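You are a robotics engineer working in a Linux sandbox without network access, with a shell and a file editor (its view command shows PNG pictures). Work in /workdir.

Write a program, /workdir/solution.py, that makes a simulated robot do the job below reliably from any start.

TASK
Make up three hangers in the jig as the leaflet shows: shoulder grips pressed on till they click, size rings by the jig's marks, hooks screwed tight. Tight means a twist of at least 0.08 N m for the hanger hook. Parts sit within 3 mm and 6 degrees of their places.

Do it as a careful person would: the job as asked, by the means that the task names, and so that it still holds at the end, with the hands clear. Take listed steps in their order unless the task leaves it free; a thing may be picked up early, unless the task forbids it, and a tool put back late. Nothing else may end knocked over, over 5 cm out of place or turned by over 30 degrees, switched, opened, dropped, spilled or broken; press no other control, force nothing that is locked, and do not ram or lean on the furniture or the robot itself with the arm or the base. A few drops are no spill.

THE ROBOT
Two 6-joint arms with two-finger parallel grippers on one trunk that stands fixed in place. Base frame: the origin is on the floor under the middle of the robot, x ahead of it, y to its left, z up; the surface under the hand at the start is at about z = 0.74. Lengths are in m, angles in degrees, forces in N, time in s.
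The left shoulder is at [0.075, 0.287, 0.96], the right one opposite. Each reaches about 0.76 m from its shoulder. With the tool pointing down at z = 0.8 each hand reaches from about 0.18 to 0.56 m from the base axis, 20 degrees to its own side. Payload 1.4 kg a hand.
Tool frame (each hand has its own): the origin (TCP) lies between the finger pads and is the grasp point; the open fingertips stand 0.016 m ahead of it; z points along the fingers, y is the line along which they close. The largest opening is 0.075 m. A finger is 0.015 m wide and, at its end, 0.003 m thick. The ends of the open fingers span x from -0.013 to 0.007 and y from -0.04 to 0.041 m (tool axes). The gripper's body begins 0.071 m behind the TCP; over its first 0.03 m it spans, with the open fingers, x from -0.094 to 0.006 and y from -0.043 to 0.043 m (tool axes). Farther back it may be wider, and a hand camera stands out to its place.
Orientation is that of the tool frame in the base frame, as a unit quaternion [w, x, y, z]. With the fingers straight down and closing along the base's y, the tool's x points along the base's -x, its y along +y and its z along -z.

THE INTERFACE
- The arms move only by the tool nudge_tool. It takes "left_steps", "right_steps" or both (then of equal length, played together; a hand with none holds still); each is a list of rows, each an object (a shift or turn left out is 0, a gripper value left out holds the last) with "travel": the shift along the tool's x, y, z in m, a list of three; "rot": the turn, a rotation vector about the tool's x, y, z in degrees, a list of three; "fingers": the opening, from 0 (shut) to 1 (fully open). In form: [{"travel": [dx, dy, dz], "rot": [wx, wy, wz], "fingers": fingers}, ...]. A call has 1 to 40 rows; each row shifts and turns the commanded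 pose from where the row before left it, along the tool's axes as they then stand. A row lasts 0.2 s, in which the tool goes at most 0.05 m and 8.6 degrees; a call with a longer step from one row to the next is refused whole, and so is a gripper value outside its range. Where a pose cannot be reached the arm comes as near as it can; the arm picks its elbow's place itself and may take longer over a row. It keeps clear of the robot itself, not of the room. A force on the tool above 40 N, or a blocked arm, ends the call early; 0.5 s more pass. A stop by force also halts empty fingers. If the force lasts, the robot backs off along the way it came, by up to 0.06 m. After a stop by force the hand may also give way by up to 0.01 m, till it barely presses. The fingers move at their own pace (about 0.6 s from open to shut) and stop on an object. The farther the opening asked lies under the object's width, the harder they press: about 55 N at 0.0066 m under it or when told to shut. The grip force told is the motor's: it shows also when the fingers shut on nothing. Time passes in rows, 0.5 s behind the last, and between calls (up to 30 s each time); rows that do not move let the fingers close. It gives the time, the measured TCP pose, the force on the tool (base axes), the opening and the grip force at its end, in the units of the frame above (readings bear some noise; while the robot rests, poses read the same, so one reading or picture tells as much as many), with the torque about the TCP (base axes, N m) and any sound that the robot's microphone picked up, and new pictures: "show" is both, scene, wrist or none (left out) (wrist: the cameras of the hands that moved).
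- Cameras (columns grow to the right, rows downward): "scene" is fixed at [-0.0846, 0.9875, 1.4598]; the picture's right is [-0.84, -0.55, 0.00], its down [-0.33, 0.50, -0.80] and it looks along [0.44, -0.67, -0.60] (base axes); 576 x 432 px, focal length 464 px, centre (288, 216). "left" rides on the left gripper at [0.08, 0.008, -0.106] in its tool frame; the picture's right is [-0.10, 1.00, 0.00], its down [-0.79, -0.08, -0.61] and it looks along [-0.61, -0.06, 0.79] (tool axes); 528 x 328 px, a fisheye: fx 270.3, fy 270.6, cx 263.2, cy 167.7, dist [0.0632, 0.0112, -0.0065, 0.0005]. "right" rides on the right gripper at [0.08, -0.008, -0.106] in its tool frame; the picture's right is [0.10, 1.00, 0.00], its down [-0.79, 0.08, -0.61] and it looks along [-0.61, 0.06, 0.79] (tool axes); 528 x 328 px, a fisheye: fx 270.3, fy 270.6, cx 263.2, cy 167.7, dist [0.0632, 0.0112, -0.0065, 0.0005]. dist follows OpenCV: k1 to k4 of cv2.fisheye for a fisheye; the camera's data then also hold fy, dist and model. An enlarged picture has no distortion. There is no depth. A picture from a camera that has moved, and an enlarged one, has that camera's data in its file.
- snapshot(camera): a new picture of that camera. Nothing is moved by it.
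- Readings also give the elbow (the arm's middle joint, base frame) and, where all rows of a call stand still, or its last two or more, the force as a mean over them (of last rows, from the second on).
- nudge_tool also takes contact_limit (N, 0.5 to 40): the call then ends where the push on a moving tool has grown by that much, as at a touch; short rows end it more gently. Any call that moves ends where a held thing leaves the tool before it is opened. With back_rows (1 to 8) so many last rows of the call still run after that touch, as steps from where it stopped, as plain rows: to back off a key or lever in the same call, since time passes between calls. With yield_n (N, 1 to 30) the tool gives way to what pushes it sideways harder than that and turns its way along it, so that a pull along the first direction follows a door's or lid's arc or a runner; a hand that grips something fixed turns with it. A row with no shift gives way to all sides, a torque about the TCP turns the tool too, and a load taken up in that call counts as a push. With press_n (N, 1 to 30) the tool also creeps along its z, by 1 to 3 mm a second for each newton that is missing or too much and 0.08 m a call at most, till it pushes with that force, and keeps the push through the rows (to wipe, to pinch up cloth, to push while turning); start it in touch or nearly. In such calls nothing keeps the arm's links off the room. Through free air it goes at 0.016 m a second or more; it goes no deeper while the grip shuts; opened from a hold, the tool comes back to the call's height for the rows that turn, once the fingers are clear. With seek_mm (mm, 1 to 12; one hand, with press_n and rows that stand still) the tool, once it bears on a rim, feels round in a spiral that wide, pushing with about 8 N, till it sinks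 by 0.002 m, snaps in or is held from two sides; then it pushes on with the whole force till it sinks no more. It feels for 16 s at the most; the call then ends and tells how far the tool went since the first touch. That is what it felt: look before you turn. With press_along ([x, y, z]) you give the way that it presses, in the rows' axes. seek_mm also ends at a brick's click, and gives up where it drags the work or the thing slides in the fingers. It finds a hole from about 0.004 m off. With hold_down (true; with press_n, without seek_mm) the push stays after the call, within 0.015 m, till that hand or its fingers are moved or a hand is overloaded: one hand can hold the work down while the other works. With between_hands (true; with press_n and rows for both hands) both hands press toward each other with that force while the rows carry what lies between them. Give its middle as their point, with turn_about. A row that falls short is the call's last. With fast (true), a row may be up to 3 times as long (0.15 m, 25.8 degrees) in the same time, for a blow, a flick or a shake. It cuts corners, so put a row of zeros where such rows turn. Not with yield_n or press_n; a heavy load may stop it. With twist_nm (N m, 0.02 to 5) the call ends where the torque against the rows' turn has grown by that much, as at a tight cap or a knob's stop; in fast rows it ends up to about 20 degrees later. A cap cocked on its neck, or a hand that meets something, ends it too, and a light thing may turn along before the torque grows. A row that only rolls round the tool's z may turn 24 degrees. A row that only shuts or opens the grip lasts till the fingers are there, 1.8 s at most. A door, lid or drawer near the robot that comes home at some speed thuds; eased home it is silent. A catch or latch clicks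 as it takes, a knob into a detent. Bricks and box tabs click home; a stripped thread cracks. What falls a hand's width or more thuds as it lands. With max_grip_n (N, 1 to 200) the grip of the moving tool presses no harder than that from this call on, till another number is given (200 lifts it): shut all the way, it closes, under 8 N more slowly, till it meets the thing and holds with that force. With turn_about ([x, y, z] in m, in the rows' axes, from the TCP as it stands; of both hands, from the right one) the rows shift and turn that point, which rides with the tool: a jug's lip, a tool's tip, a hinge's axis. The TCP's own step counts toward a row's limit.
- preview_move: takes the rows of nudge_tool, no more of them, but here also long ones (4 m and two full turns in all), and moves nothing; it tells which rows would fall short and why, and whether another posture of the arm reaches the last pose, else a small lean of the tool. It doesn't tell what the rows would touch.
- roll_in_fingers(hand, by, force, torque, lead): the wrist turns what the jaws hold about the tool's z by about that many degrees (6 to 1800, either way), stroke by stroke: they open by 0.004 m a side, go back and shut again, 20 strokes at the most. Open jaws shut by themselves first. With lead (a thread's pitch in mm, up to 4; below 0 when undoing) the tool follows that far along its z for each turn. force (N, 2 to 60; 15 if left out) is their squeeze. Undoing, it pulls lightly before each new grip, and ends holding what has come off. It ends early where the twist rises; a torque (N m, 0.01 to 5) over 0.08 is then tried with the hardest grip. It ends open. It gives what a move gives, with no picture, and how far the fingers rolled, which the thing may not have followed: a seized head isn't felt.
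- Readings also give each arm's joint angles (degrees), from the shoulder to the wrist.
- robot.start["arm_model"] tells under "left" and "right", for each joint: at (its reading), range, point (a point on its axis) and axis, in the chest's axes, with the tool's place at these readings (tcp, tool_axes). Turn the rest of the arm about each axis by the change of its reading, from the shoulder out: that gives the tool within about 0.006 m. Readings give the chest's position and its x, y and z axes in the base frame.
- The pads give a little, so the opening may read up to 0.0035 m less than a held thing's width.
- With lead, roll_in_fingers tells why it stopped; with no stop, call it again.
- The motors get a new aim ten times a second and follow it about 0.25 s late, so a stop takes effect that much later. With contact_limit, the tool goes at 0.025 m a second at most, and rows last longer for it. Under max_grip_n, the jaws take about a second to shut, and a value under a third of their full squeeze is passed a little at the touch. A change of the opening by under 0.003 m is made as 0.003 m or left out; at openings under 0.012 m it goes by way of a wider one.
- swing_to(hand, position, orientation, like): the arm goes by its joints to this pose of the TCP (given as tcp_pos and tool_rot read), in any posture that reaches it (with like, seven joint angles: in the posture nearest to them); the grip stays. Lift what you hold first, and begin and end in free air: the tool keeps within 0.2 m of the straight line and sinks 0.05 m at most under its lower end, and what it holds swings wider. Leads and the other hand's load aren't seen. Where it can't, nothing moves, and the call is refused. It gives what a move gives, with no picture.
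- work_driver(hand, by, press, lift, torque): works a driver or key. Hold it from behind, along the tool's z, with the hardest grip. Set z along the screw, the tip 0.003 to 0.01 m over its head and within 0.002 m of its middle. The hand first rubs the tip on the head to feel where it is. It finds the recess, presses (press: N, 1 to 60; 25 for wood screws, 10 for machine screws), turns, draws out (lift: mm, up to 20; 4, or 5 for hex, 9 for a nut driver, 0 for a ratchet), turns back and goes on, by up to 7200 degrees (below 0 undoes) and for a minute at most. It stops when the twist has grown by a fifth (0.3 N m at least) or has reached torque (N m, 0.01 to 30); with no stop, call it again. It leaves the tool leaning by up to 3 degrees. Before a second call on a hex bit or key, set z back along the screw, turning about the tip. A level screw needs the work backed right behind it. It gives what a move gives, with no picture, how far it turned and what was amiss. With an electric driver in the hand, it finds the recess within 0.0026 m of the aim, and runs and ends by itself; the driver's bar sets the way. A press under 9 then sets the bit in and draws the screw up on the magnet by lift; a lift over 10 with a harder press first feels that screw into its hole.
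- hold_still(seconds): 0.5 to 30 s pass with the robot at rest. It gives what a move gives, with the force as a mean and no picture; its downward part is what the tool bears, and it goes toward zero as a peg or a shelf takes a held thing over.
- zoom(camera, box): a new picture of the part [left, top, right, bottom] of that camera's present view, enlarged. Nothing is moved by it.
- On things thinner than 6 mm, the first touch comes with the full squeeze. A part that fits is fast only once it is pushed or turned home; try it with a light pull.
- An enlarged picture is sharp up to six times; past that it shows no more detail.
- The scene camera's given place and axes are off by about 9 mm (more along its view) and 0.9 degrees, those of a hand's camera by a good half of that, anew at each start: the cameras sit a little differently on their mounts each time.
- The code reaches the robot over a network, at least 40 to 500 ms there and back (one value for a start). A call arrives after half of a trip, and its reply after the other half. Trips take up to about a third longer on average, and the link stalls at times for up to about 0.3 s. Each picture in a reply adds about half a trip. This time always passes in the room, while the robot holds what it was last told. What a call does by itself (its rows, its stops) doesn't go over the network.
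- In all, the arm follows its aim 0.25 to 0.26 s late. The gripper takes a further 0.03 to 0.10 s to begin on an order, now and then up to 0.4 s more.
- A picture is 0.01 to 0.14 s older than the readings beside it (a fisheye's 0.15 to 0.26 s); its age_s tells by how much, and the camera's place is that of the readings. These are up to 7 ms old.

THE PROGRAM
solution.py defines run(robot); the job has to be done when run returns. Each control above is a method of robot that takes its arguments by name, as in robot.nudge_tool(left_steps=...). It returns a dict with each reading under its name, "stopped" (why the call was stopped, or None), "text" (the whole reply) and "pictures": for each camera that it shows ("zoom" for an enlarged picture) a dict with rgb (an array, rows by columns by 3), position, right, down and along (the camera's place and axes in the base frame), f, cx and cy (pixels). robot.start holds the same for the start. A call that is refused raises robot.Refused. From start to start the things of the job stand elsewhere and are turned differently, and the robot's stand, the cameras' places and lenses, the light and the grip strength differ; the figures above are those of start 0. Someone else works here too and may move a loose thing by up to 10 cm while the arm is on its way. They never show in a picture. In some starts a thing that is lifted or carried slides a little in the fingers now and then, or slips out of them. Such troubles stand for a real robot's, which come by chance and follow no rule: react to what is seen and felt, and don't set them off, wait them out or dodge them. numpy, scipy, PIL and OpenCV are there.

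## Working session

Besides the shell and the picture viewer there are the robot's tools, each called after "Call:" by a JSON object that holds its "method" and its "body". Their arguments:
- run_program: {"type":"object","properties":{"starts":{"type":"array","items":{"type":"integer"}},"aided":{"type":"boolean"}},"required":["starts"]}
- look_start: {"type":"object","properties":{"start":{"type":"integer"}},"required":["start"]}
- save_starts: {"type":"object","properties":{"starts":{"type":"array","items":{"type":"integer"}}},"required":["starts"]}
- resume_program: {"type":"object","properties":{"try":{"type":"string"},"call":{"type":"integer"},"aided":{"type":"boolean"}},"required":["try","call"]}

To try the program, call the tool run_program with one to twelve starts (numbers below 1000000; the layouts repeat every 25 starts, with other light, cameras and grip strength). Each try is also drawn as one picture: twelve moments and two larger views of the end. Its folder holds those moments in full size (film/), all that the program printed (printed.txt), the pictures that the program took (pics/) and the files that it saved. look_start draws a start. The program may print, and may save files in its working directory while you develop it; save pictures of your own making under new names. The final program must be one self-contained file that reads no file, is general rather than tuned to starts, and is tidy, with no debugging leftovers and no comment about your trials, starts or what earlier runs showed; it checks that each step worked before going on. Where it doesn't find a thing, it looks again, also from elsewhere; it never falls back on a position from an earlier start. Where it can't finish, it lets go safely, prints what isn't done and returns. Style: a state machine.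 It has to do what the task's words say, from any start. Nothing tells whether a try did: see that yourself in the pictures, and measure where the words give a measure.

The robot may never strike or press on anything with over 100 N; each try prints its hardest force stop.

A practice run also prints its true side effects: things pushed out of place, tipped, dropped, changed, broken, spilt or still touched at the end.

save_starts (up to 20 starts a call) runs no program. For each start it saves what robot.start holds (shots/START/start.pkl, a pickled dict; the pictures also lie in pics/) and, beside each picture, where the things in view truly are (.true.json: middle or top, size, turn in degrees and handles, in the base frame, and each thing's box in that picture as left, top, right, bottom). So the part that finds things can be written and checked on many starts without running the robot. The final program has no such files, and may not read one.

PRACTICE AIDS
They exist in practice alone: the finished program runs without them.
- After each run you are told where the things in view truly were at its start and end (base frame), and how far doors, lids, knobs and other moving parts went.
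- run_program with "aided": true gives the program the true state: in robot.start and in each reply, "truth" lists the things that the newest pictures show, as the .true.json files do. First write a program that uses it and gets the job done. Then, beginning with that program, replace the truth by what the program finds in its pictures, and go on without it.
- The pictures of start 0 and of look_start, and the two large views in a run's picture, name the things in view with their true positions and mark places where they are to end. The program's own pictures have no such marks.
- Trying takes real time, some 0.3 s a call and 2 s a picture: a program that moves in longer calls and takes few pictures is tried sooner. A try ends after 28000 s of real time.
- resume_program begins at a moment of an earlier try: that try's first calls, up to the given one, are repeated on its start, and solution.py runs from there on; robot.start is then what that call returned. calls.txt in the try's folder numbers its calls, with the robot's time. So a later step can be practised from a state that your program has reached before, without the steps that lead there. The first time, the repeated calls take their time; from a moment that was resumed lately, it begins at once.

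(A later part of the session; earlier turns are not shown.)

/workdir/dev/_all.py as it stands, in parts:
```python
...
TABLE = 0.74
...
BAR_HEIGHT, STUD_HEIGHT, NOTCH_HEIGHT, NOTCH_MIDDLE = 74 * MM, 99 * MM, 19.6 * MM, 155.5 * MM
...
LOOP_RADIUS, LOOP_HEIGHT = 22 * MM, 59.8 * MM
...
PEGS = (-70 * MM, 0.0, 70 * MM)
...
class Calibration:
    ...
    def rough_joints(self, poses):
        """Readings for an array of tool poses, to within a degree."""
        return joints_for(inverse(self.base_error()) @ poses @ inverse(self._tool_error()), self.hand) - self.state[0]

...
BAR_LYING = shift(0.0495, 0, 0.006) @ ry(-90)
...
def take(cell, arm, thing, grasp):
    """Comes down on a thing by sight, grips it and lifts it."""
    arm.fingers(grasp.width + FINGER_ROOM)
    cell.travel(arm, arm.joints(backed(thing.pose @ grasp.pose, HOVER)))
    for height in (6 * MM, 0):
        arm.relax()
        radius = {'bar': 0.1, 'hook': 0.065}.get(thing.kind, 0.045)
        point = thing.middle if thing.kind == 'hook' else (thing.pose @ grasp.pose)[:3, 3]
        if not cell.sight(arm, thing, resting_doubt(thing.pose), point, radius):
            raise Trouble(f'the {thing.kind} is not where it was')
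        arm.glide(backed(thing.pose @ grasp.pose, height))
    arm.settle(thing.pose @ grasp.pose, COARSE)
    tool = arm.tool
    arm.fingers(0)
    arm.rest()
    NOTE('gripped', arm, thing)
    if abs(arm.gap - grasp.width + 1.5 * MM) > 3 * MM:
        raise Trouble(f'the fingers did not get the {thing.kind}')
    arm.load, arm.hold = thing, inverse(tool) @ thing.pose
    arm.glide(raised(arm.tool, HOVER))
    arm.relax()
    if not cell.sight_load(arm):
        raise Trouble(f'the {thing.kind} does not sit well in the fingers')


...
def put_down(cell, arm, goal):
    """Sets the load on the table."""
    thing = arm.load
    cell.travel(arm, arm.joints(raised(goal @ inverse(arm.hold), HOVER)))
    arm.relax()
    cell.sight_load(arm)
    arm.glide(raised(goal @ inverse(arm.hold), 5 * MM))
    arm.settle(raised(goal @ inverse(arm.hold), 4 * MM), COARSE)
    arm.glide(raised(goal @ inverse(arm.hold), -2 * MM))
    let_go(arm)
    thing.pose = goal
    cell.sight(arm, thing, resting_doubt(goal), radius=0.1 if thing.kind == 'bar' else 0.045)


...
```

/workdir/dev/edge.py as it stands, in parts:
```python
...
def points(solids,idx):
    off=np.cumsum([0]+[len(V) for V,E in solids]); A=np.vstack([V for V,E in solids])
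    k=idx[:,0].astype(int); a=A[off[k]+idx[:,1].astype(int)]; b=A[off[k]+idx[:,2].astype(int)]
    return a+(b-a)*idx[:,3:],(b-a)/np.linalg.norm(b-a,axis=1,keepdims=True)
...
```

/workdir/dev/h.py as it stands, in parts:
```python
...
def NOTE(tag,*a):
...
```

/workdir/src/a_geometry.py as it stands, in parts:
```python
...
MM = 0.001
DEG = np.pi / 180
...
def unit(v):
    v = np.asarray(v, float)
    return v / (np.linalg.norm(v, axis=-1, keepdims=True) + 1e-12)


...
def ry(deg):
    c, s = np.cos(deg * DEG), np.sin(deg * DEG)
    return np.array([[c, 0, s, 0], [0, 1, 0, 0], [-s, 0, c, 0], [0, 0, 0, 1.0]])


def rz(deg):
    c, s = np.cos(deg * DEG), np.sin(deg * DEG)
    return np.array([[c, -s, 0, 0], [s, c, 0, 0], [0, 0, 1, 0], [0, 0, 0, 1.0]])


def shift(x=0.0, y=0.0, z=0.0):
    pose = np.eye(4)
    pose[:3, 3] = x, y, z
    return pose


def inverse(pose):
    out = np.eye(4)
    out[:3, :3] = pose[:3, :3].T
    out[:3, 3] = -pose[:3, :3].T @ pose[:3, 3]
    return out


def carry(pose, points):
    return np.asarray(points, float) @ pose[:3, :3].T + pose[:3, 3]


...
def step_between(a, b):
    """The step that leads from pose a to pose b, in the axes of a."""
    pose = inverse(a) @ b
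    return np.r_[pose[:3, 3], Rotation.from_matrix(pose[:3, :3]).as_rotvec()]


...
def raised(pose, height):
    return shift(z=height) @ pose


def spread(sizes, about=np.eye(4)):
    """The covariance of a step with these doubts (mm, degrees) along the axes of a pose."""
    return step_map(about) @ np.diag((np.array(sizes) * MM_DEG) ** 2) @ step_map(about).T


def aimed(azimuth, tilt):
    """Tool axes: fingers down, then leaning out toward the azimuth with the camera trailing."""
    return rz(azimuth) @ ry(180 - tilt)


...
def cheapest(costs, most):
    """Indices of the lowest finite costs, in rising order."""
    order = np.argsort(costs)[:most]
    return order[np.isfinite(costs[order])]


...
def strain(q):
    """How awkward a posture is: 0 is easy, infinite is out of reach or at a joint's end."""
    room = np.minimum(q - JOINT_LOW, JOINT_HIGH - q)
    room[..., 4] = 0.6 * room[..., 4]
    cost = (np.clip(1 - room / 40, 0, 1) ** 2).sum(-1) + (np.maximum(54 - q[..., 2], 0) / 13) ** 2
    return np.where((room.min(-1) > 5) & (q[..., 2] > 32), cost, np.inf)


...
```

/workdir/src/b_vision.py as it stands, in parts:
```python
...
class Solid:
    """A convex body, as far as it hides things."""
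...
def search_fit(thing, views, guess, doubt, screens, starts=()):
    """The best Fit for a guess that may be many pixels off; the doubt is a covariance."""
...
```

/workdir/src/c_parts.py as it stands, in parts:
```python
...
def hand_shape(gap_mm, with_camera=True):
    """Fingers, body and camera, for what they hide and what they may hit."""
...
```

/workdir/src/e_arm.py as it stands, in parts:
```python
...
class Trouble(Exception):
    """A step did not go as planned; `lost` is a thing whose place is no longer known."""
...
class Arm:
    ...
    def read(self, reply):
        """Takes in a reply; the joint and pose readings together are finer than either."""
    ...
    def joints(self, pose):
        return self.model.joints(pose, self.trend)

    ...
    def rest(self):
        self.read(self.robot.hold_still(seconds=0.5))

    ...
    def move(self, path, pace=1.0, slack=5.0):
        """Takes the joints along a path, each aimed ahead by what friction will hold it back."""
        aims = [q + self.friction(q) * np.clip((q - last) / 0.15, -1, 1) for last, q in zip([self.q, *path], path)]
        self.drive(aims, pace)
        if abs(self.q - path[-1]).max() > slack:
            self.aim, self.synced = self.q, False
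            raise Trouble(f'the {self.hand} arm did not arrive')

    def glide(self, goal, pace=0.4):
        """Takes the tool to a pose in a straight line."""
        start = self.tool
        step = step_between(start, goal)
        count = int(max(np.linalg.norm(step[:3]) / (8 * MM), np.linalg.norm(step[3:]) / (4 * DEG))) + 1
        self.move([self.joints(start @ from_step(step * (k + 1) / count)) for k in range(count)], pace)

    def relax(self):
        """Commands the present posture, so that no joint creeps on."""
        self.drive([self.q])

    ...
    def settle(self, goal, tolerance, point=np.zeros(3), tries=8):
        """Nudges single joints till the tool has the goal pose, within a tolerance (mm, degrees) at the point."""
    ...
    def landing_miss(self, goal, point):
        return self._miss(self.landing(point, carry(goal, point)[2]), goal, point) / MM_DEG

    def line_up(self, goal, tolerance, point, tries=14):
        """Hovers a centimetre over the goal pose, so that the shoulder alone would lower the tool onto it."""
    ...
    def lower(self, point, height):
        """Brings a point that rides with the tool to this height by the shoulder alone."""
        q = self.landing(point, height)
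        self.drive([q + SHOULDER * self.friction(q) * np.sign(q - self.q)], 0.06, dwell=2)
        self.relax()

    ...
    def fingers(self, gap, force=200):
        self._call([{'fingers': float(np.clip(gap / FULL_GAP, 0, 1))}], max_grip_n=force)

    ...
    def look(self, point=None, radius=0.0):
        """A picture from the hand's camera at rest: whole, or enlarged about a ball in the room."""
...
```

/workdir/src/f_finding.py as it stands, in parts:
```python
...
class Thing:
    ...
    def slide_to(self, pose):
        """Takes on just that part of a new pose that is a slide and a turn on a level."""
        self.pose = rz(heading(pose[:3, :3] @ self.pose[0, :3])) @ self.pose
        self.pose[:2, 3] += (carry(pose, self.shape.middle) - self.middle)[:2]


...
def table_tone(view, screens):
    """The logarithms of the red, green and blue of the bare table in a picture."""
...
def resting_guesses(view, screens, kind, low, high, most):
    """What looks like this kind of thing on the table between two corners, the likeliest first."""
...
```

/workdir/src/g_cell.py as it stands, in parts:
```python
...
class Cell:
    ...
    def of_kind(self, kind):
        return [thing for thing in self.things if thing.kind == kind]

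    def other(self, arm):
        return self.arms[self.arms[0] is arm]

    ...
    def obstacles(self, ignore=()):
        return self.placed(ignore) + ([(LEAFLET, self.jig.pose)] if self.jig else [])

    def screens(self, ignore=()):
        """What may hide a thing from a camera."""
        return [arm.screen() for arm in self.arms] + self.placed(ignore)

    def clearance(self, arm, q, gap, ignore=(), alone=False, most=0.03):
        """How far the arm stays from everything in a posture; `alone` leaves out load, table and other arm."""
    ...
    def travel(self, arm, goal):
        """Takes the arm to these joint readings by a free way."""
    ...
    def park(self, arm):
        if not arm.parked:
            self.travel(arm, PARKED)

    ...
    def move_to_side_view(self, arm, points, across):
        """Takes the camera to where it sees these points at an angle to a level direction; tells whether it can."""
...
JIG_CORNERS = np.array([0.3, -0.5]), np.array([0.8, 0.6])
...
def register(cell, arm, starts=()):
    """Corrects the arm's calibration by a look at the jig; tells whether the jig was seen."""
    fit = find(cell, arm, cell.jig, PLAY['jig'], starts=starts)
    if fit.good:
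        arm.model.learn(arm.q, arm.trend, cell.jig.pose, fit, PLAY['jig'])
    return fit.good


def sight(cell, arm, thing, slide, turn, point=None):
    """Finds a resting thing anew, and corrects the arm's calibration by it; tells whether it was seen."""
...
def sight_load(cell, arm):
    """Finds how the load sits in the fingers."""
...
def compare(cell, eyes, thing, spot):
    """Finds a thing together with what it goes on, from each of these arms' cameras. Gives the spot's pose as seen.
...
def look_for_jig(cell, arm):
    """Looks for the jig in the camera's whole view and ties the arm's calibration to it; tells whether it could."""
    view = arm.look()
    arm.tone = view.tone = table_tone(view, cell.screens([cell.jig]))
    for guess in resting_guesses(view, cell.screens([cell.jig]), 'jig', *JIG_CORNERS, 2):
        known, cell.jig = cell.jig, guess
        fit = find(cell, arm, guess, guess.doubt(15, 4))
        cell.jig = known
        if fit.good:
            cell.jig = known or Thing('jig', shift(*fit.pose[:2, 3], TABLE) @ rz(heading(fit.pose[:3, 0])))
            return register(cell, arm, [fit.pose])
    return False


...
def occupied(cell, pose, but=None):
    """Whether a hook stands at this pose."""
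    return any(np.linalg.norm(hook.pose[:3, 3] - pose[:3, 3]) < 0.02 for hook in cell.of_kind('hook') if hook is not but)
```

```bash
cd /workdir && python3 - <<'E'
p='/workdir/src/g_cell.py'; s=open(p).read()
old=s[s.index("    view = arm.look()\n    arm.tone"):s.index("        if fit.good:\n            cell.jig = known")]
s=s.replace(old,'''    view, screens = arm.look(), cell.screens([cell.jig])
    arm.tone = view.tone = table_tone(view, screens)
    for guess in resting_guesses(view, screens, 'jig', *JIG_CORNERS, 2):
        fit = search_fit(guess, [arm.look(guess.middle, 0.23)], guess.pose, spread([20, 20, 20, 4, 4, 5]), screens)
''').replace("cell.jig = known or Thing","cell.jig = cell.jig or Thing")
open(p,'w').write(s)
E
cat > src/h_planning.py <<'E'


# ---------------------------------------------------------------- grasps

FINGER_TIP = np.array([(6.7, 0, 16), (-2.4, 0, 16), (-11.8, 0, 7.5), (-19.1, 0, -2.2), (7.3, 0, -12)]) * MM
PAD = np.array([-2, 0, 4]) * MM
HOVER, FINGER_ROOM = 34 * MM, 16 * MM
# A tool pose in the thing's frame, the width between the pads, and how unwelcome the grasp is
# for carrying the thing and for setting it in its place.
Grasp = collections.namedtuple('Grasp', 'pose width carrying setting')


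def pinch(azimuth, tilt, tip_height):
    """A tool pose whose fingertips end at this height, with their pads about the z axis."""
    pose = aimed(0, tilt)
    pad = carry(pose, [1.5 * MM, 0, 11 * MM])
    return rz(azimuth) @ shift(-pad[0], 0, tip_height - carry(pose, FINGER_TIP)[:, 2].min()) @ pose


def stud_pinch(azimuth, tilt):
    """A grasp of a lying bar's stud, with the fingers just clear of the wood. In the bar's frame."""
    pose = pinch(azimuth, tilt, 1.2 * MM)
    tip = carry(pose, FINGER_TIP)
    low = np.vstack([np.linspace(a, b, 20) for a, b in itertools.combinations(tip, 2)])
    nearest = low[low[:, 2] < 13 * MM, 0].max()
    return inverse(BAR_LYING) @ shift(BAR_LYING[0, 3] - BAR_HEIGHT - 3.5 * MM - nearest) @ pose


def wood_pinch(y, z, slope, tilt):
    """A grasp across a lying bar at (y, z) in mm, leaning along the wood's slope. In the bar's frame."""
    middle = carry(BAR_LYING, np.array([0, y, z]) * MM)
    return inverse(BAR_LYING) @ shift(*middle[:2]) @ pinch(90 + slope, tilt, 2 * MM)


def loop_span(azimuth, tilt, slope):
    """A grasp across a hook's whole loop, with the pads on a diameter that has this slope."""
    return shift(z=LOOP_HEIGHT) @ ry(-slope) @ aimed(azimuth, tilt) @ shift(*-PAD)


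def loop_pinch(azimuth, tilt):
    """A grasp of a hook's wire from both faces of the loop, pointing at the loop's middle."""
    return shift(z=LOOP_HEIGHT) @ aimed(azimuth, tilt) @ shift(z=-LOOP_RADIUS) @ shift(*-PAD)


GRASPS = {
    'bar': [Grasp(stud_pinch(azimuth, tilt), 5 * MM, (tilt / 60) ** 2, ((tilt + 32) / 18) ** 2)
            for azimuth in (0, 180) for tilt in (-32, -26, -20, -10, 0, 15, 30)] +
           [Grasp(pinch(azimuth, tilt, BAR_HEIGHT + 4 * MM), 5 * MM, (tilt / 70) ** 2, 0.0)
            for azimuth in range(0, 360, 30) for tilt in (0, 15, 30, 45)] +
           [Grasp(wood_pinch(side * y, z, side * slope + turn, tilt), width * MM, (tilt / 60) ** 2 + y / 200, np.inf)
            for y, z, slope, width in ((45, 48.5, -23, 26), (105, 23, -23, 23.5), (155, 9.5, 0, 19))
            for side in (-1, 1) for turn in (0, 180) for tilt in (0, 18, 36)],
    'grip': [Grasp(pinch(azimuth, tilt, tip * MM), width * MM, (tilt / 60) ** 2, (tilt / 60) ** 2)
             for azimuth, tip, width in ((0, 9.5, 32), (90, 5, 20.5), (180, 9.5, 32), (270, 5, 20.5))
             for tilt in range(-20, 50, 6)],
    'ring': [Grasp(pinch(azimuth, tilt, 3 * MM), 19.5 * MM, (tilt / 60) ** 2, (tilt / 60) ** 2)
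             for azimuth in range(0, 360, 20) for tilt in range(-18, 46, 9)],
    'hook': [Grasp(loop_span(azimuth, tilt, slope), 47.5 * MM, (tilt / 90) ** 2, (tilt / 70) ** 2)
             for azimuth in (-90, 90) for tilt in range(-10, 61, 10) for slope in (0, 20, 40)] +
            [Grasp(loop_pinch(azimuth, tilt), 3.5 * MM, (tilt / 90) ** 2, (tilt / 70) ** 2 + 0.3)
             for azimuth in (0, 180) for tilt in range(-10, 61, 10)],
}


def backed(tools, distance):
    """Tool poses drawn back as steeply upward as the pads allow."""
    closing, out = tools[..., :3, 1], np.array(tools)
    out[..., :3, 3] += unit([0, 0, 1] - closing[..., 2:] * closing) * distance
    return out


# ---------------------------------------------------------------- where parts go

# A pose for a part, the thing that it is set on there (None for the table), and how unwelcome it is to wait there.
Spot = collections.namedtuple('Spot', 'pose anchor cost')
# How a part is set on. Heights are in mm over its spot: each stage lines up at the first and lowers to the second,
# then the part is let go at `release`. With the tolerance (mm, degrees) and how far the fingers open (mm).
Fitting = collections.namedtuple('Fitting', 'stages release tolerance room')
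FITTINGS = {'bar': Fitting(((21, 13), (4, -2)), 0, np.array([1, 1, 1, 0.5, 1, 0.5]), 16),
            'grip': Fitting(((8.6, 3),), 4.5, np.array([0.5, 0.5, 1, 1.5, 1.5, 1]), 6),
            'ring': Fitting(((25, 13),), 13, np.array([0.25, 0.25, 1, 2, 2, 20]), 16),
            'hook': Fitting(((11, 2),), 4, np.array([0.25, 0.25, 1, 1, 1, 10]), 16)}
# How a part may wait on the table between two grasps, and how unwelcome that is.
STANCES = {'bar': [(BAR_LYING, 0.0), (np.eye(4), 0.3)], 'grip': [(np.eye(4), 0.0)], 'ring': [(np.eye(4), 0.0)]}
REGRASP_COST, MOST_SPOTS = 1.0, 1500


def table_spots(cell, thing, margin=16 * MM):
    """A sample of the spots on the table at which the thing is clear of all else."""
    low, size, step = np.array([-0.245, -0.62]), np.array([0.5, 1.26]), 4 * MM
    free = np.pad(np.ones((size / step).astype(int) - 2, np.uint8), 1)
    for shape, pose in cell.obstacles([thing]):
        for solid in shape.solids:
            cells = (carry(inverse(cell.jig.pose) @ pose, solid.corners)[:, :2] - low) / step
            cv2.fillConvexPoly(free, cv2.convexHull(cells[:, ::-1].round().astype(np.int32)), 0)
    room = cv2.distanceTransform(free, cv2.DIST_L2, 3) * step
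    places, choices = np.mgrid[-0.21:0.2:0.03, -0.57:0.58:0.03].reshape(2, -1).T, []
    for (stance, cost), turn in itertools.product(STANCES[thing.kind], range(0, 360, 15)):
        pose = rz(turn) @ stance
        cells = ((places[:, None] + carry(pose, thing.shape.points[::7])[:, :2] - low) / step).round().astype(int)
        cells = cells.clip(0, np.array(free.shape) - 1)
        choices += [(place, pose, cost + 0.3 * margin / least)
                    for place, least in zip(places, room[cells[..., 0], cells[..., 1]].min(1)) if least > margin]
    choices = [choices[k] for k in cell.random.permutation(len(choices))[:MOST_SPOTS]]
    return [Spot(cell.jig.pose @ shift(*place) @ pose, None, cost) for place, pose, cost in choices]


def waiting_spots(cell, thing):
    """Where a part can wait between two grasps: a hook on a bare stud or peg, anything else on the table."""
    if thing.kind != 'hook':
        return table_spots(cell, thing)
    pins = [(bar, shift(z=STUD_HEIGHT)) for bar in cell.of_kind('bar')]
    pins += [(holder, shift(peg, 0, PEG_HEIGHT)) for holder in cell.of_kind('holder') for peg in PEGS]
    return [Spot(anchor.pose @ raised(pin, -THREAD_DEPTH) @ rz(turn), anchor, 0.3 * (anchor.kind == 'holder'))
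            for anchor, pin in pins if not occupied(cell, anchor.pose @ pin, thing) for turn in range(0, 360, 15)]


def release_pose(kind, spot):
    return raised(spot.pose, FITTINGS[kind].release * MM) if spot.anchor else spot.pose


# ---------------------------------------------------------------- choosing arm and grasp

Transfer = collections.namedtuple('Transfer', 'thing arm grasp spot final')
HAND_CORNERS = Solid(hand_shape(40).corners).corners


def tool_costs(arm, tools):
    """The strain of working at each of an array of tool poses; infinite where the table is in the way."""
    heights = tools[..., 2, :3] @ HAND_CORNERS.T + tools[..., 2, 3:]
    heights -= np.where(HAND_CORNERS[:, 2] < -0.03, 6 * MM, -3 * MM)
    costs = np.maximum(*(strain(arm.model.rough_joints(backed(tools, height))) for height in (0, HOVER)))
    return np.where(heights.min(-1) > TABLE, costs, np.inf)


def hand_is_free(cell, arm, tool, gap, thing):
    return all(cell.clearance(arm, arm.model.rough_joints(backed(tool, height)), gap, [thing], True) > 3 * MM
               for height in (2.5 * MM, HOVER))


def cheapest_route(costs, carrying, setting, waiting, goal_count):
    """The best chain of up to three (pose, grasp, pose) links from the first pose to one of the next `goal_count`."""
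    at_pose, steps, best = np.r_[0.0, np.full(len(costs) - 1, np.inf)], [], (np.inf, [])
    for _ in range(3):
        taking = at_pose[:, None] + costs
        leaving = taking.min(0) + carrying + costs
        ending = leaving[1:1 + goal_count] + setting
        steps.append((taking.argmin(0), leaving.argmin(1)))
        if ending.min() < best[0]:
            goal, grasp = np.unravel_index(ending.argmin(), ending.shape)
            links = [(steps[-1][0][grasp], grasp, goal + 1)]
            for origins, grasps in steps[-2::-1]:
                grasp = grasps[links[0][0]]
                links.insert(0, (origins[grasp], grasp, links[0][0]))
            best = (ending.min(), links)
        at_pose = leaving.min(1) + waiting
    return best


def plan_route(cell, thing, goals, stops, failed):
    """The cost and the first transfer of the easiest way to bring a thing to one of the goals, by way of stops."""
    spots = [Spot(thing.pose, None, 0.0)] + goals + stops
    poses = np.array([release_pose(thing.kind, spot) for spot in spots])
    waiting = np.array([np.inf] * (1 + len(goals)) + [stop.cost + REGRASP_COST for stop in stops])
    choices = list(itertools.product(cell.arms, GRASPS[thing.kind]))
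    carrying, setting = np.array([(grasp.carrying, grasp.setting) for _, grasp in choices]).T
    costs = np.stack([tool_costs(arm, poses @ grasp.pose) for arm, grasp in choices], 1)
    for old in failed:
        costs[0] += [old.thing is thing and old.arm is arm
                     and np.linalg.norm(step_between(old.grasp.pose, grasp.pose)[3:]) < 15 * DEG for arm, grasp in choices]
    checked = set()
    for _ in range(400):
        cost, links = cheapest_route(costs, carrying, setting, waiting, len(goals))
        for at, choice in {(at, choice) for start, choice, end in links for at in (start, end)} - checked:
            checked.add((at, choice))
            arm, grasp = choices[choice]
            room = FITTINGS[thing.kind].room * MM if spots[at].anchor else FINGER_ROOM
            if not hand_is_free(cell, arm, poses[at] @ grasp.pose, grasp.width + room, thing):
                costs[at, choice] = np.inf
        if links and all(np.isfinite(costs[[start, end], choice]).all() for start, choice, end in links):
            return cost, Transfer(thing, *choices[links[0][1]], spots[links[0][2]], len(links) == 1)
        if not links:
            break
    return np.inf, None


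def next_transfer(cell, things, goals, failed):
    """Which of these things to move next toward the goals, and how; grasps like those that failed cost more."""
    for regrasp, most in ((False, 1.6), (True, np.inf)):
        routes = [plan_route(cell, thing, goals, waiting_spots(cell, thing) if regrasp else [], failed)
                  for thing in things]
        cost, transfer = min(routes, key=lambda route: route[0])
        if cost < most:
            return transfer
    raise Trouble(f'no arm can bring a {things[0].kind} to its place')


def spot_for_load(cell, arm, spots):
    """The spot, of these, that suits the load best as it sits in the fingers; None if the arm can reach none."""
    thing = arm.load
    tools = np.array([release_pose(thing.kind, spot) for spot in spots]).reshape(-1, 4, 4) @ inverse(arm.hold)
    for k in cheapest(tool_costs(arm, tools) + [spot.cost for spot in spots], 100):
        if hand_is_free(cell, arm, raised(tools[k], 2 * MM), arm.gap, thing):
            return spots[k]
    return None
E
cat > src/i_handling.py <<'E'


# ---------------------------------------------------------------- taking and putting

COARSE = np.ones(6)


def take(cell, arm, thing, grasp):
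    """Comes down on a thing by sight, grips it and lifts it."""
    cell.park(cell.other(arm))
    arm.fingers(grasp.width + FINGER_ROOM)
    cell.travel(arm, arm.joints(backed(thing.pose @ grasp.pose, HOVER + 0.02 * (thing.kind == 'hook'))))
    for slide, turn, height in ((6, 6, 14 * MM), (2, 2, 5 * MM), (1, 1, 0.0)):
        point = thing.middle if thing.kind == 'hook' else (thing.pose @ grasp.pose)[:3, 3]
        if not sight(cell, arm, thing, slide, turn, point):
            raise Trouble(f'the {thing.kind} is not where it was', thing)
        arm.glide(backed(thing.pose @ grasp.pose, height))
        arm.relax()
    arm.settle(thing.pose @ grasp.pose, COARSE)
    hold = inverse(arm.tool) @ thing.pose
    arm.fingers(0)
    arm.rest()
    NOTE('gripped', arm, thing)
    if abs(arm.gap - grasp.width + 1.3 * MM) > min(3 * MM, grasp.width / 3):
        raise Trouble(f'the fingers did not get the {thing.kind}', thing)
    hold[1, 3] += inverse(grasp.pose)[1, 3] - carry(hold @ grasp.pose, np.zeros(3))[1] - inverse(grasp.pose)[1, 3]
    arm.load, arm.hold, arm.held_gap = thing, hold, arm.gap
    arm.glide(raised(arm.tool, HOVER))
    arm.relax()
    sight_load(cell, arm)


def let_go(arm, room=FINGER_ROOM):
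    """Opens the fingers and draws them clear."""
    arm.load = None
    arm.fingers(arm.gap + room)
    arm.glide(backed(arm.tool, HOVER), 0.25)
    arm.relax()


def put_down(cell, arm, spot):
    """Sets the load on the table."""
    thing = arm.load
    cell.travel(arm, arm.joints(raised(spot.pose @ inverse(arm.hold), HOVER)))
    register(cell, arm)
    sight_load(cell, arm)
    tool, point = spot.pose @ inverse(arm.hold), carry(arm.hold, thing.shape.middle)
    arm.glide(raised(tool, 12 * MM))
    arm.line_up(tool, np.array([2, 2, 1, 0.7, 0.7, 2]), point)
    arm.lower(point, carry(tool, point)[2] - 3 * MM)
    landed, thing.pose = thing.pose, spot.pose
    thing.slide_to(landed)
    landed = thing.pose
    let_go(arm)
    thing.pose = landed
    if not sight(cell, arm, thing, 3, 3, thing.middle if thing.kind != 'bar' else tool[:3, 3]):
        raise Trouble(f'the {thing.kind} did not stay where it was put', thing)


def eyes_on(cell, arm, point):
    """This arm, and the other one too if it can bring its camera to see a point from the side."""
    helper, own_ray = cell.other(arm), point - (arm.tool @ arm.camera)[:3, 3]
    if not cell.move_to_side_view(helper, point + np.array([[0, 0, 2], [0, 0, 8]]) * MM, own_ray):
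        return [arm]
    register(cell, helper)
    return [arm, helper]


def height_over(thing, pose):
    """How high (mm) a thing stands over a pose; endless if it is beside it."""
    middle = carry(inverse(pose), thing.middle) - thing.shape.middle
    return middle[2] / MM if np.linalg.norm(middle[:2]) < 4 * MM else np.inf


def set_on(cell, arm, spot):
    """Lines the load up over its spot by sight from two sides, lowers it in and lets go."""
    thing = arm.load
    stages, release, tolerance, room = FITTINGS[thing.kind]
    entry, enough = raised(spot.pose, stages[0][0] * MM), (stages[-1][0] + release) / 2
    cell.park(cell.other(arm))
    for height in (24 * MM, 11 * MM):
        goal = arm.joints(raised(entry @ inverse(arm.hold), height))
        cell.travel(arm, goal) if height > 20 * MM else (arm.move([goal], 0.3), arm.relax())
        register(cell, arm)
        sight_load(cell, arm)
    eyes = eyes_on(cell, arm, entry[:3, 3] + [0, 0, 0.03 * (thing.kind == 'bar')])
    for _ in range(4):
        for touch, depth in stages:
            for attempt in range(4):
                home = compare(cell, eyes, thing, spot)
                goal, point = raised(home, touch * MM) @ inverse(arm.hold), arm.hold[:3, 3]
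                NOTE('miss', arm, goal, point)
                if attempt == 3 or attempt and (abs(arm.landing_miss(goal, point)) < 1.5 * tolerance).all():
                    break
                arm.line_up(goal, tolerance, point)
            arm.lower(point, home[2, 3] + depth * MM)
            tolerance = tolerance * [4, 1, 1, 1, 2, 2]
        tolerance = FITTINGS[thing.kind].tolerance
        for _ in range(2):
            home = compare(cell, eyes, thing, spot)
            NOTE('depth', thing, home)
            if height_over(thing, home) < enough:
                let_go(arm, room * MM)
                thing.pose = raised(home, 0 if thing.kind == 'ring' else release * MM)
                return eyes
            arm.lower(arm.hold[:3, 3], home[2, 3] + (depth - 2) * MM)
        arm.lower(arm.hold[:3, 3], home[2, 3] + (stages[0][0] + 10) * MM)
    raise Trouble(f'the {thing.kind} does not go on')
E
```

```text
(no output)
```

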